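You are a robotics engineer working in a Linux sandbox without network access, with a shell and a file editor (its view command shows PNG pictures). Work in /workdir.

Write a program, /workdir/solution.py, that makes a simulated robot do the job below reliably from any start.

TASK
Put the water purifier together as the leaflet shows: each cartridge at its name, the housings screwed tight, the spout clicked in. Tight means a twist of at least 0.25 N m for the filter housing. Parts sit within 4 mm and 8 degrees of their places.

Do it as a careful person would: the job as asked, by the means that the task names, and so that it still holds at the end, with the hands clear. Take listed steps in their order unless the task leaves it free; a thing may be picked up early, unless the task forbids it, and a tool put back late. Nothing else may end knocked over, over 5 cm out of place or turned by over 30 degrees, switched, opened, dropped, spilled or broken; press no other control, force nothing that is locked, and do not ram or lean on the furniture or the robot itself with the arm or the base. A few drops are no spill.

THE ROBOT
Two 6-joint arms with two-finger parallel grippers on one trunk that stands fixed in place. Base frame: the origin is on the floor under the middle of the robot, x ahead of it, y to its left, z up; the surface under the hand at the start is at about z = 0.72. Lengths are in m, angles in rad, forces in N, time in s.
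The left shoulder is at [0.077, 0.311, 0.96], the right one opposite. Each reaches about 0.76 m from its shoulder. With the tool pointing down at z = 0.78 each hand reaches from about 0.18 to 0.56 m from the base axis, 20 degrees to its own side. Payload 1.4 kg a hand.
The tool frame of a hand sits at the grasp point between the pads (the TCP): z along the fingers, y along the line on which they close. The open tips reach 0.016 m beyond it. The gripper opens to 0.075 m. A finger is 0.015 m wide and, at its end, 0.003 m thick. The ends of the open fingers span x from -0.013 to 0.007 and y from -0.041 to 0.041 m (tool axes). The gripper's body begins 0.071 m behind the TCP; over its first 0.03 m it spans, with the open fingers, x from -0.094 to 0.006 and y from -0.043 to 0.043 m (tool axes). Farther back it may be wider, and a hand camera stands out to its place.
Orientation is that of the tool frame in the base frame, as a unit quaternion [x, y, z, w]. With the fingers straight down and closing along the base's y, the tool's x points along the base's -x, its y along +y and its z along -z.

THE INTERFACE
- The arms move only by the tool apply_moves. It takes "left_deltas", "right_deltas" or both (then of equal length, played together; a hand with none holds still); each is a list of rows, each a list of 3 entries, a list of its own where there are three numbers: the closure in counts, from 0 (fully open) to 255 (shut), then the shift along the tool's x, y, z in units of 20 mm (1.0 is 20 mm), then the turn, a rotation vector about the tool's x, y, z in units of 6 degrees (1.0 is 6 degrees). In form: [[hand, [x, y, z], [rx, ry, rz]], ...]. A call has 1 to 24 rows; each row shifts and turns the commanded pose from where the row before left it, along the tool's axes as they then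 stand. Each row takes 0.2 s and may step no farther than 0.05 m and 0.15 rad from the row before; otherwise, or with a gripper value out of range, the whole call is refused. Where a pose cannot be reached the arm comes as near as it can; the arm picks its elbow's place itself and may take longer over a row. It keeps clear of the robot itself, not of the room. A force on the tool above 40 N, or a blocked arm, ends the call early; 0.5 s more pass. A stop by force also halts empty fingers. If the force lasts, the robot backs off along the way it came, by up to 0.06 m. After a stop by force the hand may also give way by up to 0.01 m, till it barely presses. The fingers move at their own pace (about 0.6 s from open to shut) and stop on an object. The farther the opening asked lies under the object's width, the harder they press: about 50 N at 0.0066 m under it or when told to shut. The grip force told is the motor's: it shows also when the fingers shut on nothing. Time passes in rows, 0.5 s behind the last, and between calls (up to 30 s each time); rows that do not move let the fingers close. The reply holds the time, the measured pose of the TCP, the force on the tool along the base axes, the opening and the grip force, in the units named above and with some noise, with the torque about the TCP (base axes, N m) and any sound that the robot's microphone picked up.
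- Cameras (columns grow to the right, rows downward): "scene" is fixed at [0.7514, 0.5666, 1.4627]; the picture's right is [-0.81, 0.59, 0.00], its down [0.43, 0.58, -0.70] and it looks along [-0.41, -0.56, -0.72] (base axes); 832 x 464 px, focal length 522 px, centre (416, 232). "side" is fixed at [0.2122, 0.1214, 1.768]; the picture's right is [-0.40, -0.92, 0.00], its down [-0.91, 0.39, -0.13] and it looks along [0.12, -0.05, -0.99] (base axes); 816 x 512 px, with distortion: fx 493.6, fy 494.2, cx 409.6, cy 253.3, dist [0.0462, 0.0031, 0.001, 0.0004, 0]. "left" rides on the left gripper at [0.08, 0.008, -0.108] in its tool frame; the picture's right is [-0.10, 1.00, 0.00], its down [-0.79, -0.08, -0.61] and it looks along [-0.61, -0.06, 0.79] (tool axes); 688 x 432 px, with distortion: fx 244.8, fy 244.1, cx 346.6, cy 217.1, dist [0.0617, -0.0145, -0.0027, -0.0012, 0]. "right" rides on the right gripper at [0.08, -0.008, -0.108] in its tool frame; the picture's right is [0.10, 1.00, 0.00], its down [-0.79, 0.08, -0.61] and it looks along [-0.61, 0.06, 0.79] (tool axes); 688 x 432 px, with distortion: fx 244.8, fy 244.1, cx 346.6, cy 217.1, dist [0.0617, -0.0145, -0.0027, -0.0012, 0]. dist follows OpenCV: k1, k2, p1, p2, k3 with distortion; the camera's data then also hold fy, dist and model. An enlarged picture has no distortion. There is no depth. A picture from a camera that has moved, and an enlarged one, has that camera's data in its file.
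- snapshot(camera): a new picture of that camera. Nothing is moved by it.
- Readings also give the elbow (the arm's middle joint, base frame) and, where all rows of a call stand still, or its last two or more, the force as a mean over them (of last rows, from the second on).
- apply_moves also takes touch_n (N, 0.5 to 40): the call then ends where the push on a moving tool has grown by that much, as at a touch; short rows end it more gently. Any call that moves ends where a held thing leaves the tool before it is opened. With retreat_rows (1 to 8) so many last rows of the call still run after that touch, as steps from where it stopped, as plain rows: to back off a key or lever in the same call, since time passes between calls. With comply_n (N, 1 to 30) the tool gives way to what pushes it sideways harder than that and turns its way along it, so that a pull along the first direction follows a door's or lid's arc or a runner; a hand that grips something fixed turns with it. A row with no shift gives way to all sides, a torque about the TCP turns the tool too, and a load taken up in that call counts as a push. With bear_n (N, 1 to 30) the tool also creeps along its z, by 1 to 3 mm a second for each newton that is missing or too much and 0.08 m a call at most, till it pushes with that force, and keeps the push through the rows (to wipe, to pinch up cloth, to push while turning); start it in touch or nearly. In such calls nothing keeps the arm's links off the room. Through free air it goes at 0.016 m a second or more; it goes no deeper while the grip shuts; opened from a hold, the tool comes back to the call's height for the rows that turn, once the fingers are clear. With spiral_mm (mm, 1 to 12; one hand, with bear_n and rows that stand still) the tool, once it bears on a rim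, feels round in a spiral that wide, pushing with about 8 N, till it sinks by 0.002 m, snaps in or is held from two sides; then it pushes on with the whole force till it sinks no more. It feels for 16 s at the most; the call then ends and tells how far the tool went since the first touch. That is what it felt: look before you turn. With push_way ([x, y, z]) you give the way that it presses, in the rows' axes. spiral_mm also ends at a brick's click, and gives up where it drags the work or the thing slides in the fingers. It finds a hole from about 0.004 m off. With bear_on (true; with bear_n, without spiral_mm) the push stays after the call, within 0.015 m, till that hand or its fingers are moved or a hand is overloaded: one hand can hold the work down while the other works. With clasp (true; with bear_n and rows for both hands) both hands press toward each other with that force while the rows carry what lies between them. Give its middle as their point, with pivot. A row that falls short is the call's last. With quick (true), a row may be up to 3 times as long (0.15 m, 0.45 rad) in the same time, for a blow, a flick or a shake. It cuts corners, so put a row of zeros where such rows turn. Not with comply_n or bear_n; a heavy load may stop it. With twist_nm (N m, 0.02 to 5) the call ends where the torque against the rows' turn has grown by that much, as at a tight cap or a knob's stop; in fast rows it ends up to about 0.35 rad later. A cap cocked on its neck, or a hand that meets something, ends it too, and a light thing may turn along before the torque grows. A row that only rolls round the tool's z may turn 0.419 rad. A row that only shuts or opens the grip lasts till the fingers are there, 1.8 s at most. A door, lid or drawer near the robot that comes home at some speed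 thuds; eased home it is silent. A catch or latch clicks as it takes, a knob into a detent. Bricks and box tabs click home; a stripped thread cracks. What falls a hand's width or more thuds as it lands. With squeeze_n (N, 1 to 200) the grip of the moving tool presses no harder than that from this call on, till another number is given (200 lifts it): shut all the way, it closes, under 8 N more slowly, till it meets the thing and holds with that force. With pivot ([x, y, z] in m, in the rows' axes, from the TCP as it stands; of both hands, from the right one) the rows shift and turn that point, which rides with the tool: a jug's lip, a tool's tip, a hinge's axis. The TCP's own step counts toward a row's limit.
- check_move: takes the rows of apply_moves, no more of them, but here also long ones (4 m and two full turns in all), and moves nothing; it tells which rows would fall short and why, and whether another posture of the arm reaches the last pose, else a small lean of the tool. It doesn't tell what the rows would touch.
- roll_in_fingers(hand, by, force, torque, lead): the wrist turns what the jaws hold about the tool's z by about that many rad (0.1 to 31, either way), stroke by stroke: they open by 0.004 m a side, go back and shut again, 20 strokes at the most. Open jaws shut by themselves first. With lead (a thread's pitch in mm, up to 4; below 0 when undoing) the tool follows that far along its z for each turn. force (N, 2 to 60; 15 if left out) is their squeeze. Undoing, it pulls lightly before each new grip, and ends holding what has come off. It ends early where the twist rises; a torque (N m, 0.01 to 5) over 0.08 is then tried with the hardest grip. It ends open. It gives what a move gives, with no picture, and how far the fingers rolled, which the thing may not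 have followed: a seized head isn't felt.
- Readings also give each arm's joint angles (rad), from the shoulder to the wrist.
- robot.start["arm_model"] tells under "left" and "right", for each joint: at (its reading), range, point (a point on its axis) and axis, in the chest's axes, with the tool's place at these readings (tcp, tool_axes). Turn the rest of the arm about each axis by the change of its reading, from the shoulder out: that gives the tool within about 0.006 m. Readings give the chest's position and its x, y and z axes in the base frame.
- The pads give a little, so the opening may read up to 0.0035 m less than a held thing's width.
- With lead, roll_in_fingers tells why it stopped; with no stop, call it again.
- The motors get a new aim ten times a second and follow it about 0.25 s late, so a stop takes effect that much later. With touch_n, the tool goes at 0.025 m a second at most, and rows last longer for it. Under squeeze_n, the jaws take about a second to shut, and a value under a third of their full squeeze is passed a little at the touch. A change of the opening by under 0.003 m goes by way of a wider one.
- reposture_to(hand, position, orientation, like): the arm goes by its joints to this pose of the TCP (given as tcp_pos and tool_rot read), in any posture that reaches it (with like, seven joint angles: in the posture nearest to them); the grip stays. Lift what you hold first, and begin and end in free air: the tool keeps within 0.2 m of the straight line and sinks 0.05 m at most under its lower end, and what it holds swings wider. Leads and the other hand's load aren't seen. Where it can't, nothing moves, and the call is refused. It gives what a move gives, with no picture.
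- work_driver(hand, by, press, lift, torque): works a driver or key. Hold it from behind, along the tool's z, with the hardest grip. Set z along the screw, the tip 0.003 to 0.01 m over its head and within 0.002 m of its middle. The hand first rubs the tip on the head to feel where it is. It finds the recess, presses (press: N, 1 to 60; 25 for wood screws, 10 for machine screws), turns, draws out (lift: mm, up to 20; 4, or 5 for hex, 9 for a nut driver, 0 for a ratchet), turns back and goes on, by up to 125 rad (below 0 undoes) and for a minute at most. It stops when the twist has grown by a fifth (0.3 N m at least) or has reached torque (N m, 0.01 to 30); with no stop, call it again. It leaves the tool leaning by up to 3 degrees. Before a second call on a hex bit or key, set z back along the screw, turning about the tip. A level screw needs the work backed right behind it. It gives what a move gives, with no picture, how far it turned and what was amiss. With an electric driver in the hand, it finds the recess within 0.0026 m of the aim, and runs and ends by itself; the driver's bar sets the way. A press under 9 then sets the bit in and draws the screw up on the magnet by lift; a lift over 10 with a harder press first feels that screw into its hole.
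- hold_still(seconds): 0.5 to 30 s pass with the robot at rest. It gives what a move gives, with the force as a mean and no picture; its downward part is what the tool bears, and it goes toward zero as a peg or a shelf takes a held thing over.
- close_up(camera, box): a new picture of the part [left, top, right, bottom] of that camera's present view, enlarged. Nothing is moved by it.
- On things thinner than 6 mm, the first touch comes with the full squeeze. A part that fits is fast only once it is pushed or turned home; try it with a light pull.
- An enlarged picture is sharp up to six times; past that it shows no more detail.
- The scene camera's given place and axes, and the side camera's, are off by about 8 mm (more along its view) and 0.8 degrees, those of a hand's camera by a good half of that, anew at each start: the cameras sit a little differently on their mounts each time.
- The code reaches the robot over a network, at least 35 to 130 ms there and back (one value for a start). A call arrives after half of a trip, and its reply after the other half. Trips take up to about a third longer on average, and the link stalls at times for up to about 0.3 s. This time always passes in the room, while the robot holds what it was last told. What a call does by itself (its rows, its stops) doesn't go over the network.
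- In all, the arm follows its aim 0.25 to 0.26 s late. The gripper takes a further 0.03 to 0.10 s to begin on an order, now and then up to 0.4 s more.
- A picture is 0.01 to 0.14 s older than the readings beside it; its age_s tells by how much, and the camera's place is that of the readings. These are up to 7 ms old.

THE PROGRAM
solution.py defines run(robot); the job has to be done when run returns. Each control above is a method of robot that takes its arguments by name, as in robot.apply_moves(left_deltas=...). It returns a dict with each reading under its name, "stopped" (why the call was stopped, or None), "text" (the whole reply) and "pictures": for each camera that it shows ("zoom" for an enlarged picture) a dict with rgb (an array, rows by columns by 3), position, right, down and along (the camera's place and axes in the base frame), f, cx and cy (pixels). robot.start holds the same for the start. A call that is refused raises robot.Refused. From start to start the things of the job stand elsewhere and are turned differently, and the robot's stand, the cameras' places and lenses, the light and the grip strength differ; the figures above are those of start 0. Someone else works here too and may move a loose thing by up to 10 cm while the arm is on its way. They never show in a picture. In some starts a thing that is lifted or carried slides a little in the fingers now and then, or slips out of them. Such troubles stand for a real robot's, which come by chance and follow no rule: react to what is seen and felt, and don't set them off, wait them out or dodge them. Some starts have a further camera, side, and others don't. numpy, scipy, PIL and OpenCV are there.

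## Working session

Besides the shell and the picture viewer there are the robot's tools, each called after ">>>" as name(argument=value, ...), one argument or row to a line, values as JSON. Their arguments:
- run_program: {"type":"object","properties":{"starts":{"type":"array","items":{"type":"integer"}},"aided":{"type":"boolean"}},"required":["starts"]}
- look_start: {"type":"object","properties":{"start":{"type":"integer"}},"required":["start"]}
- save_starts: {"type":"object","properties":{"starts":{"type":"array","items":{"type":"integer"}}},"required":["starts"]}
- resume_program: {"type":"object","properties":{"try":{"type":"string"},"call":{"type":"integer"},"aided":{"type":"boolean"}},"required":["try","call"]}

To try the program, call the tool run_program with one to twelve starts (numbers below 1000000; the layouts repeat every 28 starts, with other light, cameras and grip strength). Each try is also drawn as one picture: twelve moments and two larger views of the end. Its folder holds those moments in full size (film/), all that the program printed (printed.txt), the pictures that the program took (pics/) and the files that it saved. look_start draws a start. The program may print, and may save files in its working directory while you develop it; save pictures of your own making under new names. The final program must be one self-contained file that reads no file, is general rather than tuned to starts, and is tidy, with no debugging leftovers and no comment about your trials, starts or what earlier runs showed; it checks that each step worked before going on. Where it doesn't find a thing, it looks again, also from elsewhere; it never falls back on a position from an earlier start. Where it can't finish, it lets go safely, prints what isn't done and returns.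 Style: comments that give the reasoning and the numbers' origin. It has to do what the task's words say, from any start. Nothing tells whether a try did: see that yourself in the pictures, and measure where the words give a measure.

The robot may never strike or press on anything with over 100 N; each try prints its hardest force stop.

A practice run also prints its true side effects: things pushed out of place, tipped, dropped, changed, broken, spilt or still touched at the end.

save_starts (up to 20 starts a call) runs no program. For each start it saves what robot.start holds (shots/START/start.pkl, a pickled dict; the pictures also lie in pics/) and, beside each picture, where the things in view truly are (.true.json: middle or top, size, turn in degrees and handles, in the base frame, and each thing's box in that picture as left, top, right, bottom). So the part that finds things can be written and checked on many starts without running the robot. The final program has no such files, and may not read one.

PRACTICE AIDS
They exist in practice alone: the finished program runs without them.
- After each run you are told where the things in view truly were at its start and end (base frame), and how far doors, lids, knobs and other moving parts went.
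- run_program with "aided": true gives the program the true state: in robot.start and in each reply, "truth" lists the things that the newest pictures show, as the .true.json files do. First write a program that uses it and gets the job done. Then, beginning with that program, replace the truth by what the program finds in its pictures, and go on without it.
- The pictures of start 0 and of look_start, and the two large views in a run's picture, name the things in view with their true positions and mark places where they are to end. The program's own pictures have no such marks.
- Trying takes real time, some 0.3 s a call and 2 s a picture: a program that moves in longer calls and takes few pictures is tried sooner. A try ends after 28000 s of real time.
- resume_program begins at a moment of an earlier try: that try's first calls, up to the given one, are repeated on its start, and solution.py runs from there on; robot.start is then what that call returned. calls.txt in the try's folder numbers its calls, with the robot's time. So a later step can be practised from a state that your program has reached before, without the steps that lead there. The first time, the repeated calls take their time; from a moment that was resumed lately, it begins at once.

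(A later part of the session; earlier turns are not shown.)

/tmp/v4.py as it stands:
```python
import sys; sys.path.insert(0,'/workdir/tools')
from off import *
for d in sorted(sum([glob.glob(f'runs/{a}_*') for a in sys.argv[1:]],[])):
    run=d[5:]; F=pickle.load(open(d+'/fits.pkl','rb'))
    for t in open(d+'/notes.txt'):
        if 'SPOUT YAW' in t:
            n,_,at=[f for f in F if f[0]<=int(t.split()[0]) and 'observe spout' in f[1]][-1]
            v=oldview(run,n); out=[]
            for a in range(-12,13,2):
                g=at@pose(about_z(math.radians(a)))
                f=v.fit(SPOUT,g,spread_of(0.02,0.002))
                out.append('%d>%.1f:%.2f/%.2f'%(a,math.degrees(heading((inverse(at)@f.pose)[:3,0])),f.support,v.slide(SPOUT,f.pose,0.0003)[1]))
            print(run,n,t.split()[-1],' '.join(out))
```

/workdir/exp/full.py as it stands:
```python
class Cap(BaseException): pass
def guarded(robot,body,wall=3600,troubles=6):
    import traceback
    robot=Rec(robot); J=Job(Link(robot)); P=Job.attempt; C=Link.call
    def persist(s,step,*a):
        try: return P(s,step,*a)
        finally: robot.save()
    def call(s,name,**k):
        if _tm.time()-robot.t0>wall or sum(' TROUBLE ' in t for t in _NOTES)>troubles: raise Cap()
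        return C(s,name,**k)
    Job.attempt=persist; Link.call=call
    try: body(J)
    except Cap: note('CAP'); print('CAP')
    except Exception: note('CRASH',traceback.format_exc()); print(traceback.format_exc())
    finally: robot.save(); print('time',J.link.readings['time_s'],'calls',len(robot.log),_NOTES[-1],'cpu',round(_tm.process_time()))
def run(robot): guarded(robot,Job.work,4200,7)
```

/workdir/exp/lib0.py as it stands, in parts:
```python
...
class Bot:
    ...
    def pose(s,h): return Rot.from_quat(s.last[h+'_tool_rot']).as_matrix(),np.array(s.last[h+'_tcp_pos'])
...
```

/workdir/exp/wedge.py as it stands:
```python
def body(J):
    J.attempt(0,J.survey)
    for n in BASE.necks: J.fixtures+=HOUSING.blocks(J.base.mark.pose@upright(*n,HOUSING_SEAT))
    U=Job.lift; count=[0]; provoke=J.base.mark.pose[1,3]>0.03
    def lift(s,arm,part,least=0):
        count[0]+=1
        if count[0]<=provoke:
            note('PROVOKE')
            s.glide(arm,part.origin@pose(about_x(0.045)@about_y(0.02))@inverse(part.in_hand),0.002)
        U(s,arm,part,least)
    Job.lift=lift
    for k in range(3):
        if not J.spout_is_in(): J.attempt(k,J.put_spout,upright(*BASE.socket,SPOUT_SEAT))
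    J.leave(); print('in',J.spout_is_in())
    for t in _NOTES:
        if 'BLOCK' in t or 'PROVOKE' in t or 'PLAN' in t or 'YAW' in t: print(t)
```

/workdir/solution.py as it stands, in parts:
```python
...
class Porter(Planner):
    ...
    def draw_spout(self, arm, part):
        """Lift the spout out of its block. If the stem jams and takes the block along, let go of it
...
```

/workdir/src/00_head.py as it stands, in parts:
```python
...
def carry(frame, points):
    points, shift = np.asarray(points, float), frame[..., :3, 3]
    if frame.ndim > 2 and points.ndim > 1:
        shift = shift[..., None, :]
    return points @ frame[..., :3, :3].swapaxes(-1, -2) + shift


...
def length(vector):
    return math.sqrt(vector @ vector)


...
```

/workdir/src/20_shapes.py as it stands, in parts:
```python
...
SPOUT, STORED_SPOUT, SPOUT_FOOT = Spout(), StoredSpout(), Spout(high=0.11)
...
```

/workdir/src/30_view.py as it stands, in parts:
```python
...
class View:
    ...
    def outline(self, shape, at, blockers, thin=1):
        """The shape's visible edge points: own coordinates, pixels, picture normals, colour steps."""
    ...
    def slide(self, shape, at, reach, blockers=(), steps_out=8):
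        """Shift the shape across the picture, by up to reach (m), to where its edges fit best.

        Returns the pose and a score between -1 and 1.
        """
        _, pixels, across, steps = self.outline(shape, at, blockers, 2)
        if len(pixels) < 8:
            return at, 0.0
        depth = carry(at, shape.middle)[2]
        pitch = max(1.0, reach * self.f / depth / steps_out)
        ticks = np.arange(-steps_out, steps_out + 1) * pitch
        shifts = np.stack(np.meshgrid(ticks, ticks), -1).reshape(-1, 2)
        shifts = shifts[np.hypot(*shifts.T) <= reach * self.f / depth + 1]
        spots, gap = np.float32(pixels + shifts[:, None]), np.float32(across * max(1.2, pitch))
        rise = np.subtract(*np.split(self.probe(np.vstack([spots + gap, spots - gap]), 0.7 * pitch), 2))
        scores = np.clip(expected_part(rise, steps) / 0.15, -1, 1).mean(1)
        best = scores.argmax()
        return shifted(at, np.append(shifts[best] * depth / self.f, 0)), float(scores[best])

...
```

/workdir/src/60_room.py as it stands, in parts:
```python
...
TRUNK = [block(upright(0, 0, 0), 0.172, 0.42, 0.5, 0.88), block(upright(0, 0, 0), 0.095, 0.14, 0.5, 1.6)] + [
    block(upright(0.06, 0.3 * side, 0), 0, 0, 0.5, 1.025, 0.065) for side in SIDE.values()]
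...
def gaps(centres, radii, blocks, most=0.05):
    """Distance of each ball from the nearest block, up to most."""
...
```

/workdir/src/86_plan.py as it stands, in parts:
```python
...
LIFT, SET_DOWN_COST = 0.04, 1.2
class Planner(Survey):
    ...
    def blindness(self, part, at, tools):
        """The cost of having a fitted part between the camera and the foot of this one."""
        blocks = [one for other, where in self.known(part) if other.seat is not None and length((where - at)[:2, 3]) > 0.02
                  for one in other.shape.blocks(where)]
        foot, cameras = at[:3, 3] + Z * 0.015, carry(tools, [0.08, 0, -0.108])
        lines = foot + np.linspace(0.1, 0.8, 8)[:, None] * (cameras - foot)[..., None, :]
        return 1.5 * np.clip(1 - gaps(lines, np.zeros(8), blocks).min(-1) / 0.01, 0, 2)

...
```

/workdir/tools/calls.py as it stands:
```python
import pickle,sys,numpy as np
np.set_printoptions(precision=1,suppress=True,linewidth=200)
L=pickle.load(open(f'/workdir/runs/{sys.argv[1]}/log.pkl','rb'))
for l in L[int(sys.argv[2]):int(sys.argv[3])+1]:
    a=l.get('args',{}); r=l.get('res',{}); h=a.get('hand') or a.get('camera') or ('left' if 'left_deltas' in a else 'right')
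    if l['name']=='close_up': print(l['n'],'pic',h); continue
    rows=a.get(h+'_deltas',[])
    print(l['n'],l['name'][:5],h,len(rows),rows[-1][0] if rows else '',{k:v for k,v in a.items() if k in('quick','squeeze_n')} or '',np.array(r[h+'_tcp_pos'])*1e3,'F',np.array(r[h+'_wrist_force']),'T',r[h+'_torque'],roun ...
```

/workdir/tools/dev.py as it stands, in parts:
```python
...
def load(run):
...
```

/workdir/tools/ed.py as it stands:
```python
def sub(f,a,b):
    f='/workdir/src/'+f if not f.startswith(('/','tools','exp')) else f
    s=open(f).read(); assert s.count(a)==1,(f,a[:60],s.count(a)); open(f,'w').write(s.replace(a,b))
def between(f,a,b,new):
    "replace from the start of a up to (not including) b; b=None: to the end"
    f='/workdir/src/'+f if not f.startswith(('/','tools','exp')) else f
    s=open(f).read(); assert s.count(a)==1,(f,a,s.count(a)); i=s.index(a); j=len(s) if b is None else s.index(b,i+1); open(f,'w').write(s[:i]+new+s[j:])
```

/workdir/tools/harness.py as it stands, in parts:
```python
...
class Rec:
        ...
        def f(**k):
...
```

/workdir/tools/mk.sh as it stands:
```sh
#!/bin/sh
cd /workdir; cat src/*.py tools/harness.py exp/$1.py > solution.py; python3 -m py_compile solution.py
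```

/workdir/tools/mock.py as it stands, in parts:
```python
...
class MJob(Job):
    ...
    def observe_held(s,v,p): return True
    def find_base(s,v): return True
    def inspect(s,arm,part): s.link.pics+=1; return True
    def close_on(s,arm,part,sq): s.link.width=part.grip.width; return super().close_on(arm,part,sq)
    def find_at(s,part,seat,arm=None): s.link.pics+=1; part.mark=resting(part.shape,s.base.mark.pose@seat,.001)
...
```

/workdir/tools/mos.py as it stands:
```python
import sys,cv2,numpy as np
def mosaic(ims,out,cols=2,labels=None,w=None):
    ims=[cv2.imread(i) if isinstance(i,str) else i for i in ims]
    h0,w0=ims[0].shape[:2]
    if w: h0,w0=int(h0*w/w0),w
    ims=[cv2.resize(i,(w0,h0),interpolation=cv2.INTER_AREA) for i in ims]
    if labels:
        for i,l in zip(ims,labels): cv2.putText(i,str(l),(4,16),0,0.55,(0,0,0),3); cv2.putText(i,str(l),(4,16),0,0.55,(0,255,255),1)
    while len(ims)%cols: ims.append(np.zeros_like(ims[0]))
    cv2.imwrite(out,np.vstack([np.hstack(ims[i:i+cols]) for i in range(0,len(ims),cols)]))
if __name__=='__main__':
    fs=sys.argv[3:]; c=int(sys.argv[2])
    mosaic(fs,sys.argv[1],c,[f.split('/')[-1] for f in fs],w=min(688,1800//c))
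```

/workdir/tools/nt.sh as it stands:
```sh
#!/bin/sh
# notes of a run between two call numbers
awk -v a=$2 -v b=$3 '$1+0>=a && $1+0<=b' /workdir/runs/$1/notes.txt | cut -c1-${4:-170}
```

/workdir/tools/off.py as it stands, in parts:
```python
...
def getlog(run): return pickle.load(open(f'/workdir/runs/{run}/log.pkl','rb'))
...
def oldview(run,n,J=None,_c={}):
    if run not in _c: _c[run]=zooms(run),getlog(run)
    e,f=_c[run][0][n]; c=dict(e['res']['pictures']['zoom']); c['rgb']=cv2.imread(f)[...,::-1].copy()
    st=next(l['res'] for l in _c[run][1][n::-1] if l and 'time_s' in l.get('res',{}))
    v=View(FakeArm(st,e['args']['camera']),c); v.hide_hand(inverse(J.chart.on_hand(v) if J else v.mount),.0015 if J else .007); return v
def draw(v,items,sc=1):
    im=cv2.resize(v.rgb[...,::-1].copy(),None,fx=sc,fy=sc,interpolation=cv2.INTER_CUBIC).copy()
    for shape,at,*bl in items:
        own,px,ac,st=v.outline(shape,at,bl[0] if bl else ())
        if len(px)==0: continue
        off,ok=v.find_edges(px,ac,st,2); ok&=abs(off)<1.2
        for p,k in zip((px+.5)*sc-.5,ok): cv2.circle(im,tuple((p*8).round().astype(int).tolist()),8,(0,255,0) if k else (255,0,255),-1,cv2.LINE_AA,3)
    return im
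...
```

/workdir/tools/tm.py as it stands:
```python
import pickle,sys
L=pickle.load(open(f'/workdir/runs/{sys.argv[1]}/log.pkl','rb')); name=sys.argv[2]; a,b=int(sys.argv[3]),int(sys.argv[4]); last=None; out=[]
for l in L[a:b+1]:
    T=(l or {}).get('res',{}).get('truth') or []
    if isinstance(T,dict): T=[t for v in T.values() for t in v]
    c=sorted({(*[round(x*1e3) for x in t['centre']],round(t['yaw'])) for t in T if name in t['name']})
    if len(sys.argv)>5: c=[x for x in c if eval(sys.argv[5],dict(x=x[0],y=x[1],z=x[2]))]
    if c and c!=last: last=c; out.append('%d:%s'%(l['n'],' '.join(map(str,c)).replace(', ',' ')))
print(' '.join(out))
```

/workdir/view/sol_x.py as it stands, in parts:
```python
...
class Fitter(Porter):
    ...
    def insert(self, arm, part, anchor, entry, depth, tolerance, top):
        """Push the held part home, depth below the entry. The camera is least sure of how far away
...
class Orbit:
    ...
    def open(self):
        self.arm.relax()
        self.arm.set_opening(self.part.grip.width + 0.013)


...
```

```bash
cd /workdir; sh tools/nt.sh 032_start57 100 164 170 | grep -v surprise | tail -28; sh tools/nt.sh 032_start57 360 382 170 | grep -v surprise | tail -8; ls runs/032_start57/fit_03[78]*; python3 tools/mos.py view/a.png 2 runs/032_start57/fit_016[34].jpg runs/032_start57/fit_0379.jpg runs/032_start57/fit_0380.jpg;  python3 tools/tm.py 032_start57 ring 165 187 'abs(x-400)<40 and abs(y)<40'; python3 tools/calls.py 032_start57 170 182
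```

```text
128 observe seal ring (0.86 64)
128 observe seal ring (1 68)
128 observe seal ring (1 68)
128 observe seal ring (1 68)
128 examine seal ring ((0.8647 1 0 0) (0.9998 1 8 45) (0.9998 1 8 0) (0.9998 1 8 90)) 1 [ 0.299 -0.112  0.752] [0. 0. 1.]
128 SITS seal ring [-0.379 -0.234  0.733] [0.304 0.263] 43.33
128 SITS seal ring [-0.379 -0.234  0.733] [0.304 0.263] 43.33
128 wall 435 robot 321
128 ===== fit the seal ring at neck 1 211.2
128 PLAN seal ring 1.809 left 40 True [ 0.215 -0.114  0.766] 0 1 0
128 travel right 4 4 1 [ 0.3 -0.4  1. ]
129 travel left 1 1 5 [0.276 0.128 0.78 ]
132 observe seal ring (0.88 126)
139 settle [1.1 0.7 0.1] -> [ 0.192 -0.269  0.143] [-0.022 -0.097  0.174] 5
140 gripped seal ring 0.0527 41.1
141 travel left 1 2 1 [ 0.222 -0.112  0.806]
144 observe base None
144 travel left 1 1 1 [0.2 0.  1. ]
146 observe base (0.95 236)
146 travel left 1 1 1 [ 0.222 -0.112  0.806]
149 held seal ring (0.95 120 1.8 [  8.9  12.4 -21.    1.    0.8  -1.5])
162 settle [-1.7  0.8  0. ] -> [-2.6 -0.4  0.7] [ 0.404 -0.364 -0.019] 12
163 held seal ring (0.93 117 1.7 [-0.9 -3.8  2.2  0.   0.  -0.2])
163 observe base None
164 observe base None
164 TROUBLE the base is not where it was
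164 wall 520 robot 402
164 ===== fit the seal ring at neck 1 265.4
379 held sediment cartridge (0.74 107 0.7 [ 1.3 -4.  -0.8 -0.  -0.5 -0.6])
379 observe base None
380 observe base None
380 TROUBLE the base is not where it was
380 wall 1112 robot 902
380 ===== fit the sediment cartridge at neck 1 651
381 PLAN sediment cartridge 1.314 left 10 False [0.388 0.344 0.72 ] -1 1 0
381 travel left 1 2 2 [0.384 0.343 0.833]
runs/032_start57/fit_0372.jpg
runs/032_start57/fit_0373.jpg
runs/032_start57/fit_0379.jpg
runs/032_start57/fit_0380.jpg
runs/032_start57/fit_0384.jpg
166:(390 4 776 -45) 167:(391 4 763 -45) 170:(398 2 737 -45) 171:(397 3 725 -45) 173:(397 4 722 -45) 174:(396 7 722 -47) 185:(397 3 725 -48) 186:(397 3 723 -48)
170 apply left 6 255  [402.1   1.2 747.3] F [-0.9  2.1  1.7] T [-0.05, 0.09, 0.0] 52.5  
171 apply left 9 255  [401.7   2.2 734.9] F [-4.6  5.   8.8] T [-0.18, 0.16, -0.1] 52.5  
172 apply left 1 255  [401.8   2.1 735.6] F [-3.3  2.3  4.5] T [-0.28, 0.02, -0.08] 52.5  
173 apply left 2 31 {'squeeze_n': 200} [402.4   8.  736.9] F [-0.2 -0.4  1.1] T [0.1, -0.01, 0.03] 65.7  
174 apply left 6 31  [384.    9.8 761.4] F [ 3.8 -3.  -3.5] T [-0.04, -0.05, -0.05] 65.7  
175 apply left 5 14  [379.9   5.9 758.5] F [ 1.8 -2.7 -2.7] T [0.13, 0.02, -0.06] 70.7  
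176 repos left 0   [379.4   6.2 758. ] F [ 0.3  1.1 -0.3] T [0.03, -0.01, 0.0] 70.7  
177 pic left
178 apply left 6 14  [391.    9.4 738.4] F [-2.3  3.4  1.7] T [0.05, 0.07, -0.04] 70.7  
179 apply left 5 14  [395.    9.  734.2] F [-7.9  7.3  8. ] T [-0.26, -0.02, -0.13] 70.2  
180 apply left 5 14  [395.1   9.1 734.3] F [-6.5  5.8 11.1] T [-0.34, 0.16, -0.21] 70.2  
181 apply left 5 14  [395.    8.9 734.2] F [-7.9  6.9 12.2] T [-0.4, 0.17, -0.28] 70.1  
182 apply left 5 14  [395.2   9.1 734.1] F [-9.3  5.3 14.4] T [-0.41, 0.23, -0.28] 70.1  
```

View /workdir/view/a.png

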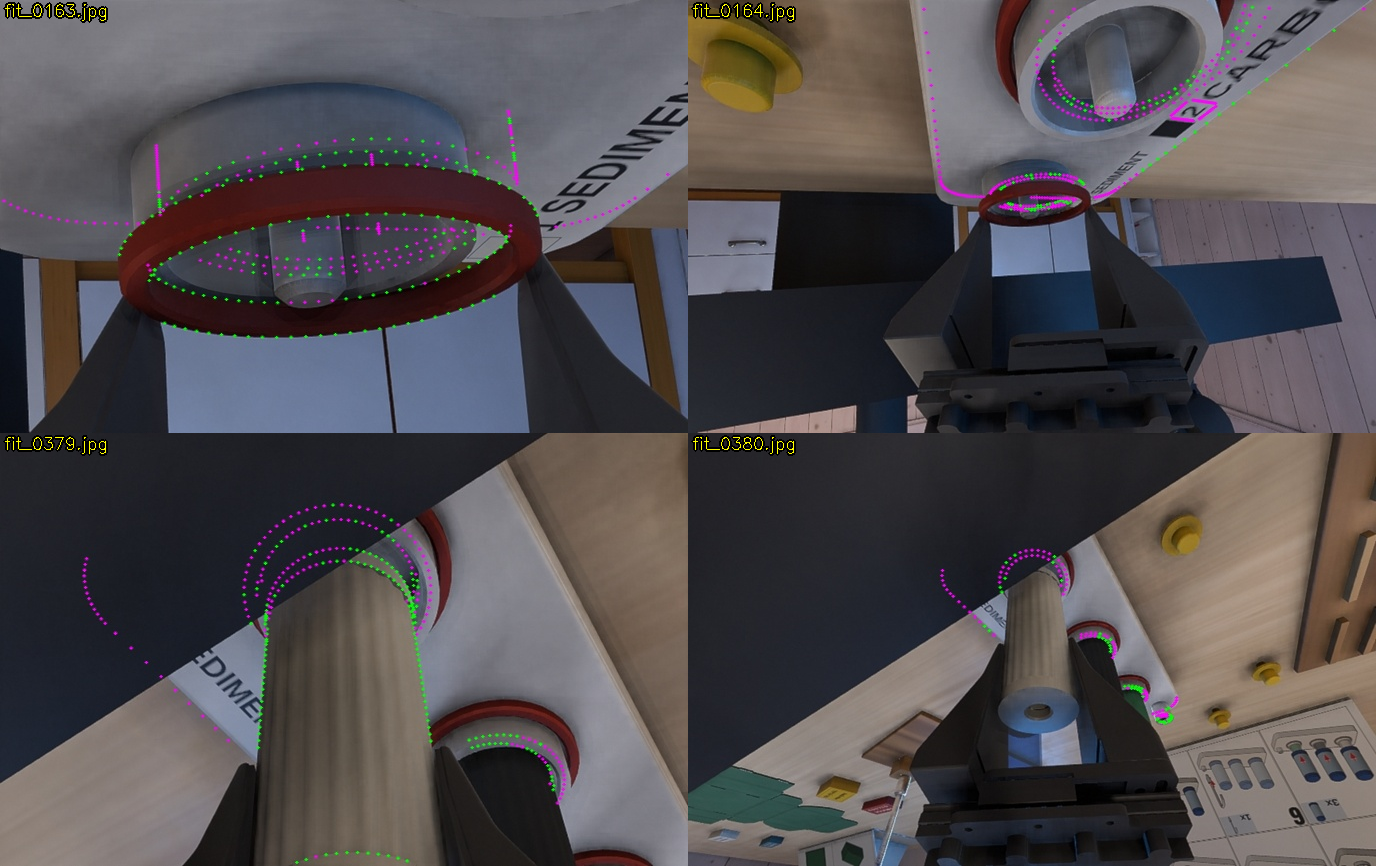

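```bash
cd /workdir; export OMP_NUM_THREADS=1; cat src/60_room.py | head -60; python3 - <<'E'
import sys; sys.path.insert(0,'tools')
from ed import *
sub('30_view.py','''        _, pixels, across, steps = self.outline(shape, at, blockers, 2)
        if len(pixels) < 8:
            return at, 0.0
        depth = carry(at, shape.middle)[2]
''','''        own, pixels, across, steps = self.outline(shape, at, blockers, 2)
        if len(own) < 8:
            return at, 0.0
        depths = carry(at, own)[:, 2:]
        depth = np.median(depths)
''')
sub('30_view.py','np.float32(pixels + shifts[:, None])','np.float32(pixels + shifts[:, None] * (depth / depths))')
E
cat > /tmp/v5.py <<'E'
import sys; sys.path.insert(0,'/workdir/tools')
from off import *
L=getlog('032_start57'); F=pickle.load(open('runs/032_start57/fits.pkl','rb'))
seen=set()
for n,t,at in F:
    if 'held' in t:
        c=L[n]['res']['pictures']['zoom']; cam=pose(np.array([c['right'],c['down'],c['along']]).T,c['position']); foot=(cam@at)[:3,3]+Z*.015
        if length(foot[:2]-[.215,-.114])<.02:
            lines=foot+np.linspace(.1,.9,9)[:,None]*(cam[:3,3]-foot); print(n,t[:30],cam[:3,3].round(3),(gaps(lines,np.zeros(9),TRUNK)*1e3).round()[4:])
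E
python3 /tmp/v5.py
```

```text
# ---------------------------------------------------------------- keeping clear
# The arm and what it holds are balls (x, y, z, radius); the room is made of blocks.

# y is how far a finger's outer face lies from its pad.
FINGER_BALLS = np.array([[0.002, 0.003, 0.0115, 0.0042], [-0.002, 0.004, 0.004, 0.008], [-0.005, 0.007, -0.008, 0.011],
                         [-0.006, 0.014, -0.026, 0.012], [-0.025, 0.012, -0.026, 0.012], [-0.008, 0.028, -0.05, 0.016],
                         [-0.035, 0.028, -0.05, 0.016], [-0.066, 0.03, -0.064, 0.022]])
BODY_BALLS = np.array([[x, y * way, z, radius] for way in (-1, 1) for x, y, z, radius in (
    (-0.018, 0.022, -0.09, 0.026), (-0.07, 0.022, -0.09, 0.026), (-0.044, 0.032, -0.112, 0.034))]
    + [[-0.044, 0, -0.166, 0.038], [0.04, 0, -0.125, 0.022], [0.083, 0, -0.113, 0.024]])
WHOLE_HAND = np.array([[-0.02, 0, -0.03, 0.065], [-0.005, 0, -0.11, 0.1]])

# The robot's own platform, column and shoulders, with the margin at which check_move objects.
TRUNK = [block(upright(0, 0, 0), 0.172, 0.42, 0.5, 0.88), block(upright(0, 0, 0), 0.095, 0.14, 0.5, 1.6)] + [
    block(upright(0.06, 0.3 * side, 0), 0, 0, 0.5, 1.025, 0.065) for side in SIDE.values()]


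def hand_balls(opening):
    fingers = FINGER_BALLS.copy()
    fingers[:, 1] += opening / 2 - fingers[:, 3]
    return np.vstack([np.stack([fingers, fingers * [1, -1, 1, 1]], 1).reshape(-1, 4), BODY_BALLS])


def moved_balls(frame, balls):
    return np.column_stack([carry(frame, balls[:, :3]), balls[:, 3]])


def arm_balls(side, q, on_tool, chart=None):
    """Centres and radii of the balls on the tool, then of the forearm and the wrist's yaw motor, for a
    stack of joint readings: where the chart has them, or else where the motors say."""
    tool, origins, axes = forward(side, q + chart.errors[side][OFFSETS] if chart else q)
    elbow, cuff, wrist = origins[..., 2:3, :], origins[..., 3:4, :], origins[..., 4:5, :]
    links = np.concatenate([cuff + np.linspace(0, 0.8, 5)[:, None] * (elbow - cuff),
                            wrist + 0.063 * side * axes[..., 4:5, :]], -2)
    if chart:
        tool, links = chart.tool(side, q), carry(chart.mount(side), links)
    return np.concatenate([carry(tool, on_tool[:, :3]), links], -2), np.append(on_tool[:, 3], [0.04] * 6)


def gaps(centres, radii, blocks, most=0.05):
    """Distance of each ball from the nearest block, up to most."""
    points = centres.reshape(-1, 3)
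    least = np.full(len(points), most + np.max(radii))
    low, high = points.min(0) - least[0], points.max(0) + least[0]
    for frame, (half_x, half_y, bottom, top, radius) in blocks:
        middle = carry(frame, Z * (bottom + top) / 2)
        extent = np.abs(frame[:3, :3]) @ [half_x + radius, half_y + radius, (top - bottom) / 2]
        if (middle + extent > low).all() and (middle - extent < high).all():
            x, y, z = np.abs((points - middle) @ frame[:3, :3]).T
            out = np.hypot(np.maximum(x - half_x, 0), np.maximum(y - half_y, 0)) - radius
            over = z - (top - bottom) / 2
            apart = np.where((out > 0) & (over > 0), np.hypot(out, over), np.maximum(out, over))
            least = np.minimum(least, apart)
    return np.minimum(least.reshape(centres.shape[:-1]) - radii, most)


def find_way(clearance, start, goal, margin=0.022):
    """Joint vectors that lead from start to goal with the margin kept, except close to both ends.

    Searches a random road map, and checks a road only when it lies on the shortest way.
149 149 held seal ring (0.95 120 1 [ 0.34 -0.08  0.84] [50. 50. 50. 50. 50.]
163 163 held seal ring (0.93 117 1 [ 0.34 -0.08  0.81] [50. 50. 50. 50. 50.]
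250 250 held seal ring (0.95 126 1 [ 0.34 -0.06  0.84] [50. 50. 50. 50. 50.]
264 264 held seal ring (0.96 127 1 [ 0.33 -0.06  0.81] [50. 50. 50. 50. 50.]
266 266 held seal ring (0.98 129 0 [ 0.33 -0.06  0.81] [50. 50. 50. 50. 50.]
373 373 held sediment cartridge (0 [ 0.14 -0.06  0.96] [ 6. 15. 31. 47. 50.]
379 379 held sediment cartridge (0 [ 0.14 -0.06  0.94] [ 9.  0. 13. 29. 45.]
403 403 held sediment cartridge (0 [ 0.33 -0.09  0.94] [50. 50. 50. 50. 50.]
411 411 held sediment cartridge (0 [ 0.33 -0.09  0.92] [50. 50. 50. 50. 50.]
415 415 held sediment cartridge (0 [ 0.33 -0.09  0.92] [50. 50. 50. 50. 50.]
497 497 held end plug (0.89 88 1.4 [ 0.14 -0.2   0.98] [50. 50. 50. 50. 50.]
502 502 held end plug (0.89 88 1.3 [ 0.14 -0.2   0.97] [39. 48. 50. 50. 50.]
505 505 held end plug (0.98 81 10. [ 0.14 -0.2   0.95] [29. 37. 47. 50. 50.]
511 511 held end plug (0.72 77 0.6 [ 0.13 -0.21  0.92] [11. 16. 22. 27. 33.]
519 519 held end plug (0.75 91 0.6 [ 0.13 -0.21  0.92] [13. 19. 25. 31. 36.]
530 530 held end plug (0.79 95 0.7 [ 0.13 -0.21  0.92] [13. 19. 25. 30. 36.]
532 532 held end plug (0.8 97 0.7  [ 0.13 -0.21  0.92] [13. 19. 25. 30. 36.]
815 815 held housing (0.75 158 0.4 [ 0.14 -0.18  1.08] [50. 50. 50. 50. 50.]
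820 820 held housing (0.76 175 1.2 [ 0.14 -0.18  0.97] [ 4. 17. 35. 50. 50.]
```

```bash
cd /workdir; export OMP_NUM_THREADS=1; python3 - <<'E'
import sys; sys.path.insert(0,'tools')
from ed import *
sub('86_plan.py','"""The cost of having a fitted part between','"""The cost of having a fitted part or the trunk between')
sub('86_plan.py','gaps(lines, np.zeros(8), blocks)','gaps(lines, np.zeros(8), blocks + TRUNK[:1])')
s=open('tools/mock.py').read()
s=s.replace("    def find_base(s,v): return True\n","    def find_base(s,v): return True\n    def draw_spout(s,arm,part): s.lift(arm,part,LIFT)\n")
open('tools/mock.py','w').write(s)
E
(for s in 0 1 30 3 4 5 6; do python3 tools/mock.py $s | tail -2; done > /tmp/m1.txt 2>&1) & for s in 35 8 9 38 11 40 13; do python3 tools/mock.py $s | tail -2; done > /tmp/m2.txt 2>&1; wait; cat /tmp/m1.txt /tmp/m2.txt | cut -c1-250
cat exp/full.py exp/wedge.py > exp/w1.py; echo 'def run(robot): guarded(robot,body,1500,4)' >> exp/w1.py; sh tools/mk.sh w1
```

```text
    PLAN spout 0.566 left 20 True [0.437 0.016 0.752] 0 1 0
    plans 14 max cost [(0.6434, 'end'), (1.005, 'end'), (3.051, 'spout')] brush [] orbits ['0.8052', '0.8654', '0.867']
    PLAN spout 1.163 right 25 True [ 0.439 -0.086  0.752] 0 1 0
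    plans 16 max cost [(2.188, 'mineral'), (2.298, 'housing'), (5.983, 'housing')] brush [] orbits ['0.7739', '0.8524', '1.042']
    PLAN spout 0.8031 right 10 True [ 0.264 -0.004  0.752] 0 1 0
    plans 14 max cost [(0.8682, 'end'), (2.51, 'carbon'), (3.166, 'spout')] brush [] orbits ['1.557', '1.042', '0.8794']
    PLAN spout 1.194 left 25 True [ 0.335 -0.012  0.752] 0 1 0
    plans 16 max cost [(2.003, 'housing'), (4.12, 'spout'), (4.52, 'housing')] brush [] orbits ['2.193', '1.583', '0.9413']
    PLAN spout 1.108 right 25 True [ 0.462 -0.258  0.752] 0 1 0
    plans 15 max cost [(1.221, 'mineral'), (2.147, 'end'), (2.27, 'housing')] brush [] orbits ['0.9778', '0.8737', '0.8415']
    PLAN spout 0.5503 left 10 True [0.289 0.093 0.752] 0 1 0
    plans 14 max cost [(0.7542, 'carbon'), (0.7888, 'housing'), (2.842, 'spout')] brush [] orbits ['1.475', '0.9788', '0.878']
    PLAN spout 1.041 right 25 True [ 0.489 -0.055  0.752] 0 1 0
    plans 14 max cost [(0.8213, 'housing'), (1.041, 'spout'), (1.826, 'housing')] brush [] orbits ['1.426', '1.056', '0.8806']
    PLAN spout 1.075 right 25 True [ 0.433 -0.178  0.752] 0 1 0
    plans 14 max cost [(0.7868, 'end'), (1.075, 'spout'), (2.434, 'mineral')] brush [] orbits ['0.8394', '0.9146', '0.8655']
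    PLAN spout 1.044 right 25 True [ 0.441 -0.029  0.752] 0 1 0
    plans 15 max cost [(1.044, 'spout'), (3.259, 'housing'), (3.515, 'housing')] brush [] orbits ['0.8858', '0.8706', '0.8406']
    PLAN spout 0.6111 right 10 True [ 0.349 -0.09   0.752] 0 1 0
    plans 14 max cost [(1.26, 'housing'), (1.692, 'sediment'), (3.057, 'spout')] brush [] orbits ['1.957', '1.128', '0.8853']
    PLAN spout 3.202 right 25 True [0.491 0.03  0.752] 0 1 0
    plans 16 max cost [(2.466, 'mineral'), (3.202, 'spout'), (5.822, 'housing')] brush [] orbits ['0.9825', '0.8936', '0.8635']
    PLAN spout 1.061 right 25 True [ 0.407 -0.266  0.752] 0 1 0
    plans 14 max cost [(1.394, 'mineral'), (2.356, 'end'), (2.679, 'end')] brush [] orbits ['0.865', '0.87', '0.8406']
    PLAN spout 1.032 right 25 True [ 0.517 -0.247  0.752] 0 1 0
    plans 17 max cost [(2.462, 'housing'), (2.714, 'sediment'), (4.957, 'housing')] brush [] orbits ['1.849', '1.373', '0.9903']
    PLAN spout 0.519 left 10 True [0.356 0.104 0.752] 0 1 0
    plans 16 max cost [(2.687, 'housing'), (2.81, 'spout'), (2.938, 'end')] brush [] orbits ['0.7889', '0.8906', '0.8456']
```

>>> run_program(
  starts=[66,60,62,64],
  aided=true,
)

```text
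start 66: the program ran to its end; ended at 155 s after 67 calls; force stops 0; side effects: none; picture: runs/034_start66/film.png
truly, at the start (base frame, m): purifier base middle [0.379, 0.084, 0.745], turned -34.0 degrees; seal ring middle [0.335, 0.306, 0.738], turned -90.0 degrees; sediment cartridge middle [0.451, 0.455, 0.778], turned -132.0 degrees; end plug middle [0.568, 0.381, 0.733], turned -98.0 degrees; seal ring middle [0.425, 0.306, 0.738], turned -90.0 degrees; carbon cartridge middle [0.513, 0.514, 0.77], turned 88.0 degrees; end plug middle [0.237, 0.25, 0.733], turned 53.0 degrees; seal ring middle [0.515, 0.306, 0.738], turned -90.0 degrees; mineral cartridge middle [0.221, 0.421, 0.737], turned 85.0 degrees; end plug middle [0.605, 0.319, 0.733], turned -3.0 degrees; filter housing middle [0.276, -0.076, 0.746], turned -179.0 degrees; filter housing middle [0.414, -0.292, 0.794], turned 18.0 degrees; filter housing middle [0.57, -0.13, 0.746], turned -5.0 degrees; purifier spout middle [0.273, -0.305, 0.834], turned -102.0 degrees; housing board middle [0.379, -0.275, 0.736], turned -101.0 degrees; cartridge board middle [0.425, 0.37, 0.731], turned -90.0 degrees
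truly, at the end (base frame, m): purifier base middle [0.379, 0.084, 0.745], turned -34.0 degrees; seal ring middle [0.335, 0.306, 0.738], turned -90.0 degrees; sediment cartridge middle [0.451, 0.455, 0.778], turned -132.0 degrees; end plug middle [0.568, 0.381, 0.733], turned -98.0 degrees; seal ring middle [0.425, 0.306, 0.738], turned -90.0 degrees; carbon cartridge middle [0.513, 0.514, 0.77], turned 88.0 degrees; end plug middle [0.237, 0.25, 0.733], turned 53.0 degrees; seal ring middle [0.515, 0.306, 0.738], turned -90.0 degrees; mineral cartridge middle [0.221, 0.421, 0.737], turned 85.0 degrees; end plug middle [0.605, 0.319, 0.733], turned -3.0 degrees; filter housing middle [0.252, -0.077, 0.747], turned -178.0 degrees; filter housing middle [0.362, -0.223, 0.747], turned -21.0 degrees; filter housing middle [0.571, -0.13, 0.746], turned -6.0 degrees; purifier spout middle [0.289, -0.238, 0.727], turned -23.0 degrees; cartridge board middle [0.425, 0.37, 0.731], turned -90.0 degrees; tea packet middle [0.43, -0.54, 0.731], turned -82.0 degrees
Mishap: a pose was out of reach.
Mishap: the base is not where it was.
Mishap: the base is not where it was.
in False
22 PLAN spout 3.255 right 30 True [0.494 0.031 0.752] 0 1 0
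32 PROVOKE
35 BLOCK stayed 0.2586 came 0.9584 [ 0.5  0.6 -7.2]
39 PLAN spout 2.976 right 30 True [0.494 0.031 0.752] 0 1 0
50 PLAN spout 3.976 right 30 True [0.494 0.031 0.752] 0 1 0
time 155.1 calls 68 67 wall 155 robot 112 cpu 34

start 60: the program ran to its end; ended at 128 s after 78 calls; force stops 0; side effects: none; picture: runs/034_start60/film.png
truly, at the start (base frame, m): purifier base middle [0.45, -0.127, 0.745], turned -91.0 degrees; seal ring middle [0.343, 0.083, 0.738], turned -91.0 degrees; sediment cartridge middle [0.428, 0.186, 0.778], turned -70.0 degrees; end plug middle [0.354, 0.293, 0.733], turned -92.0 degrees; seal ring middle [0.433, 0.082, 0.738], turned -91.0 degrees; carbon cartridge middle [0.499, 0.302, 0.77], turned -178.0 degrees; end plug middle [0.57, -0.051, 0.733], turned 9.0 degrees; seal ring middle [0.523, 0.081, 0.738], turned -91.0 degrees; mineral cartridge middle [0.278, 0.261, 0.77], turned -99.0 degrees; end plug middle [0.538, 0.263, 0.733], turned -176.0 degrees; filter housing middle [0.278, -0.313, 0.786], turned -33.0 degrees; filter housing middle [0.344, -0.315, 0.747], turned -165.0 degrees; filter housing middle [0.582, -0.223, 0.786], turned -41.0 degrees; purifier spout middle [0.284, -0.545, 0.834], turned -78.0 degrees; corner post middle [0.305, 0.645, 0.793], turned -90.0 degrees; post cap middle [0.305, 0.582, 0.737], turned -90.0 degrees
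truly, at the end (base frame, m): purifier base middle [0.45, -0.127, 0.745], turned -91.0 degrees; seal ring middle [0.343, 0.083, 0.738], turned -91.0 degrees; sediment cartridge middle [0.428, 0.186, 0.778], turned -70.0 degrees; end plug middle [0.354, 0.293, 0.733], turned -92.0 degrees; seal ring middle [0.433, 0.082, 0.738], turned -91.0 degrees; carbon cartridge middle [0.499, 0.302, 0.77], turned -178.0 degrees; end plug middle [0.57, -0.051, 0.733], turned 9.0 degrees; seal ring middle [0.523, 0.081, 0.738], turned -91.0 degrees; mineral cartridge middle [0.278, 0.261, 0.77], turned -99.0 degrees; end plug middle [0.538, 0.263, 0.733], turned -176.0 degrees; filter housing middle [0.278, -0.313, 0.786], turned -33.0 degrees; filter housing middle [0.344, -0.315, 0.747], turned -165.0 degrees; filter housing middle [0.582, -0.223, 0.786], turned -41.0 degrees; purifier spout middle [0.454, -0.249, 0.853], turned -92.0 degrees; housing board middle [0.37, -0.476, 0.736], turned -78.0 degrees; side rail middle [0.44, 0.461, 0.742], turned 0.0 degrees
in True
23 PLAN spout 1.102 right 25 True [ 0.465 -0.251  0.752] 0 1 0
37 BLOCK stayed 0.8966 came 0.1291 [-0.3 -0.1 -3.2]
77 SPOUT YAW 0.7639
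time 127.7 calls 79 78 wall 109 robot 82 cpu 19

start 62: the program ran to its end; ended at 122 s after 69 calls; force stops 0; side effects: none; picture: runs/034_start62/film.png
truly, at the start (base frame, m): purifier base middle [0.468, 0.067, 0.745], turned -90.0 degrees; seal ring middle [0.377, 0.275, 0.738], turned -89.0 degrees; sediment cartridge middle [0.452, 0.495, 0.77], turned 42.0 degrees; end plug middle [0.247, 0.293, 0.733], turned 101.0 degrees; seal ring middle [0.467, 0.277, 0.738], turned -89.0 degrees; carbon cartridge middle [0.548, 0.506, 0.77], turned 141.0 degrees; end plug middle [0.579, 0.157, 0.733], turned -110.0 degrees; seal ring middle [0.557, 0.279, 0.738], turned -89.0 degrees; mineral cartridge middle [0.269, 0.425, 0.77], turned -68.0 degrees; end plug middle [0.304, 0.516, 0.733], turned -122.0 degrees; filter housing middle [0.244, -0.18, 0.786], turned 117.0 degrees; filter housing middle [0.338, -0.118, 0.786], turned 17.0 degrees; filter housing middle [0.463, -0.28, 0.794], turned 176.0 degrees; purifier spout middle [0.38, -0.334, 0.834], turned -88.0 degrees; cartridge board middle [0.466, 0.341, 0.731], turned -89.0 degrees; housing board middle [0.477, -0.281, 0.736], turned -88.0 degrees
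truly, at the end (base frame, m): purifier base middle [0.468, 0.067, 0.745], turned -90.0 degrees; seal ring middle [0.377, 0.275, 0.738], turned -89.0 degrees; sediment cartridge middle [0.452, 0.495, 0.77], turned 42.0 degrees; end plug middle [0.247, 0.293, 0.733], turned 101.0 degrees; seal ring middle [0.467, 0.277, 0.738], turned -89.0 degrees; carbon cartridge middle [0.548, 0.506, 0.77], turned 141.0 degrees; end plug middle [0.579, 0.157, 0.733], turned -110.0 degrees; seal ring middle [0.557, 0.279, 0.738], turned -89.0 degrees; mineral cartridge middle [0.269, 0.425, 0.77], turned -68.0 degrees; end plug middle [0.304, 0.516, 0.733], turned -122.0 degrees; filter housing middle [0.244, -0.18, 0.786], turned 117.0 degrees; filter housing middle [0.338, -0.118, 0.786], turned 17.0 degrees; filter housing middle [0.449, -0.279, 0.794], turned 175.0 degrees; purifier spout middle [0.473, -0.054, 0.853], turned -92.0 degrees; tea packet middle [0.43, -0.54, 0.731], turned -82.0 degrees; cartridge board middle [0.466, 0.341, 0.731], turned -89.0 degrees
in True
23 PLAN spout 1.043 right 25 True [ 0.492 -0.057  0.752] 0 1 0
33 PROVOKE
36 BLOCK stayed 0.2164 came 0.3021 [-1.2  0.8 -3.9]
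67 SPOUT YAW 2.359
time 121.5 calls 70 69 wall 106 robot 79 cpu 18

start 64: the program ran to its end; ended at 104 s after 66 calls; force stops 0; side effects: none; picture: runs/034_start64/film.png
truly, at the start (base frame, m): purifier base middle [0.405, 0.089, 0.745], turned -84.0 degrees; seal ring middle [0.321, 0.305, 0.738], turned -91.0 degrees; sediment cartridge middle [0.375, 0.503, 0.77], turned 87.0 degrees; end plug middle [0.283, 0.034, 0.733], turned -169.0 degrees; seal ring middle [0.411, 0.304, 0.738], turned -91.0 degrees; carbon cartridge middle [0.388, 0.404, 0.778], turned 56.0 degrees; end plug middle [0.59, 0.073, 0.733], turned 121.0 degrees; seal ring middle [0.501, 0.304, 0.738], turned -91.0 degrees; mineral cartridge middle [0.328, 0.409, 0.778], turned 8.0 degrees; end plug middle [0.483, 0.526, 0.733], turned -83.0 degrees; filter housing middle [0.342, -0.249, 0.794], turned -171.0 degrees; filter housing middle [0.484, -0.125, 0.747], turned 176.0 degrees; filter housing middle [0.546, -0.107, 0.747], turned -8.0 degrees; purifier spout middle [0.348, -0.322, 0.834], turned -95.0 degrees; cartridge board middle [0.411, 0.368, 0.731], turned -91.0 degrees; housing board middle [0.45, -0.281, 0.736], turned -95.0 degrees
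truly, at the end (base frame, m): purifier base middle [0.405, 0.089, 0.745], turned -84.0 degrees; seal ring middle [0.321, 0.305, 0.738], turned -91.0 degrees; sediment cartridge middle [0.375, 0.503, 0.77], turned 87.0 degrees; end plug middle [0.283, 0.034, 0.733], turned -169.0 degrees; seal ring middle [0.411, 0.304, 0.738], turned -91.0 degrees; carbon cartridge middle [0.388, 0.404, 0.778], turned 56.0 degrees; end plug middle [0.59, 0.073, 0.733], turned 121.0 degrees; seal ring middle [0.501, 0.304, 0.738], turned -91.0 degrees; mineral cartridge middle [0.328, 0.409, 0.778], turned 8.0 degrees; end plug middle [0.483, 0.526, 0.733], turned -83.0 degrees; filter housing middle [0.33, -0.248, 0.794], turned -172.0 degrees; filter housing middle [0.484, -0.125, 0.747], turned 176.0 degrees; filter housing middle [0.546, -0.107, 0.747], turned -8.0 degrees; purifier spout middle [0.423, -0.031, 0.853], turned -85.0 degrees; cartridge board middle [0.411, 0.368, 0.731], turned -91.0 degrees; tea packet middle [0.43, -0.54, 0.731], turned -82.0 degrees
in True
20 PLAN spout 1.044 right 25 True [ 0.44  -0.03   0.752] 0 1 0
30 PROVOKE
33 BLOCK stayed 0.1177 came 0.3288 [ 0.4  0.9 -4.1]
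65 SPOUT YAW -1.283
time 104.1 calls 67 66 wall 103 robot 74 cpu 20
```

```bash
cd /workdir; export OMP_NUM_THREADS=1; python3 /tmp/v4.py 034; grep -h "arch" runs/034_start6[024]/notes.txt | tr '\n' ';'; echo; python3 tools/calls.py 034_start66 31 42; python3 tools/tm.py 034_start66 spout 25 60; python3 - <<'E'
import pickle
L=pickle.load(open('/workdir/runs/034_start66/log.pkl','rb')); print(L[36]['res']['text'][:500])
E
cat > /tmp/v6.py <<'E'
import sys; sys.path.insert(0,'/workdir/tools')
from off import *
ims=[]
for run,n in (('034_start62',67),('034_start60',77)):
    F=pickle.load(open(f'runs/{run}/fits.pkl','rb')); at=[f for f in F if f[0]==n and 'observe spout' in f[1]][-1][2]
    v=oldview(run,n); ims.append(np.hstack([v.rgb[...,::-1],draw(v,[(SPOUT,at)])]))
cv2.imwrite('view/a.png',np.vstack(ims))
E
python3 /tmp/v6.py
```

```text
034_start60 77 0.7639 -12>-11.6:0.69/0.81 -10>-10.3:0.70/0.82 -8>-7.3:0.77/0.85 -6>-5.4:0.74/0.87 -4>-3.7:0.80/0.88 -2>-2.0:0.82/0.91 0>0.1:0.78/0.91 2>1.7:0.73/0.88 4>4.5:0.75/0.90 6>5.3:0.76/0.87 8>8.1:0.76/0.84 10>9.7:0.72/0.82 12>11.1:0.75/0.79
034_start62 67 2.359 -12>-11.6:0.71/0.81 -10>-9.5:0.71/0.84 -8>-9.3:0.73/0.85 -6>-6.0:0.73/0.86 -4>-3.6:0.77/0.88 -2>-2.0:0.74/0.89 0>-0.1:0.79/0.88 2>2.2:0.73/0.85 4>4.8:0.70/0.83 6>6.5:0.72/0.82 8>8.4:0.71/0.79 10>9.6:0.72/0.78 12>11.5:0.67/0.78
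034_start64 65 -1.283 -12>-11.6:0.71/0.79 -10>-9.6:0.75/0.83 -8>-8.2:0.75/0.85 -6>-5.9:0.72/0.80 -4>-4.0:0.75/0.85 -2>-1.4:0.78/0.88 0>-0.0:0.85/0.95 2>1.2:0.80/0.92 4>3.6:0.79/0.84 6>6.2:0.77/0.84 8>8.2:0.79/0.89 10>9.5:0.73/0.90 12>12.0:0.69/0.82
20 arch -3.658e-14 0.8308 0.8308;20 arch 3.804e-14 0.8602 0.8602;20 arch -2.265 0.7985 0.8496;20 arch 3.378 0.9 0.9;23 arch -2.827 0.7635 0.7886;23 arch -3.658e-14 0.8308 0.8308;23 arch 3.804e-14 0.8602 0.8602;23 arch -2.265 0.7985 0.8496;23 arch 3.378 0.9 0.9;28 arch 2.498 0.5887 0.5909;28 arch 1.334 0.8148 0.8328;28 arch 1.44 0.8249 0.8362;77 arch -3.16e-14 0.8036 0.8036;20 arch 3.848 0.7917 0.8322;20 arch 2.776 0.8618 0.8882;20 arch 0.006859 0.8333 0.8389;20 arch -0.6974 0.807 0.8302;20 arch -1.357 0.8592 0.9041;23 arch 1.869e-14 0.7955 0.7955;23 arch 3.848 0.7917 0.8322;23 arch 2.776 0.8618 0.8882;23 arch 0.006859 0.8333 0.8389;23 arch -0.6974 0.807 0.8302;28 arch 0.1155 0.7774 0.7859;28 arch 0.02729 0.8148 0.8108;28 arch 8.081e-15 0.8209 0.8209;67 arch 2.43 0.7708 0.7933;18 arch -3.724 0.8088 0.8614;18 arch -4.13 0.8125 0.8812;18 arch -6.028 0.7394 0.8148;18 arch -2.861 0.974 1;18 arch -2.19 0.91 0.93;20 arch -3.724 0.8088 0.8614;20 arch -4.13 0.8125 0.8812;20 arch -2.595 0.787 0.8836;20 arch -6.028 0.7394 0.8148;20 arch -2.861 0.974 1;25 arch 14.14 0.5952 0.597;25 arch 0.1374 0.6593 0.6728;25 arch -0.03877 0.8377 0.8538;65 arch -1.554e-14 0.8435 0.8435;
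31 apply right 6 255  [ 303.9 -311.6  887.8] F [-2.9  2.  -1. ] T [0.05, -0.06, -0.07] 7.8  
32 pic right
33 apply right 10 255  [ 293.5 -311.5  889.8] F [3.5 2.6 5. ] T [-0.07, 0.62, -0.12] 7.9  
34 apply right 10 255  [ 275.6 -310.6  916.6] F [ 0.5  0.6 -7.2] T [-0.11, 0.12, -0.04] 7.9  
35 pic right
36 apply right 14 255  [ 273.7 -311.1  912.6] F [1.7 0.6 1.1] T [-0.04, 0.9, -0.01] 7.9  
37 repos left 0   [ 316.6  373.1 1006.7] F [-0.2  0.8 -0.4] T [-0.01, 0.02, -0.02] 74.9  
38 repos right 0   [ 273.3 -311.   911.8] F [ 2.9  0.3 -0.4] T [-0.07, 0.86, -0.09] 7.9  stopped (right hand): the arm was blocked (arm near the robo
39 apply right 6 255  [ 262.9 -310.8  922.6] F [ 0.3  0.5 -6.6] T [-0.03, -0.05, -0.04] 7.9  
40 apply right 17 255  [494.8  35.7 942.6] F [-8.4 -5.9 -0.6] T [-0.26, 0.01, -0.08] 7.9  
41 repos right 0   [495.6  34.9 943.8] F [1.4 1.9 1.4] T [-0.07, 0.04, -0.03] 7.9  
42 pic right
25:(273 -305 834 -102) 29:(274 -305 834 -102) 30:(275 -302 834 -109) 31:(277 -303 835 -109) 33:(270 -303 834 -108) 34:(246 -303 863 -107) 36:(244 -304 860 -107) 39:(230 -304 872 -107) 40:(480 6 890 -41) 43:(288 -92 967 -30) 45:(278 -392 971 -119) 46:(277 -392 971 -119) 49:(231 84 969 -114) 51:(473 13 879 -40) 52:(474 13 879 -40) 55:(290 -91 968 -29) 57:(278 -391 971 -119) 58:(277 -391 971 -119)
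time_s: 68.5
left_tcp_pos: [0.3166, 0.3724, 1.0069]
left_tool_rot: [-0.611, 0.791, -0.014, 0.023]
left_wrist_force: [1.5, 1.3, 0.9]
left_torque: [0.06, -0.04, -0.07]
left_opening: 0.0749
left_finger_force: 0.0
left_joint angles: [-0.415, 0.03, 0.0, 1.686, 1.374, 1.555, 0.901]
left_elbow: [0.0876, 0.3101, 1.2247]
right_tcp_pos: [0.2737, -0.3111, 0.9126]
right_tool_rot: [0.111, 0.957, -0.008, 0.269]
right_wrist_force: [1.7, 0.6, 1.1]
right_torque: [-0.04, 0.9, -0.01]
right_opening: 0.0079
right_fi
```

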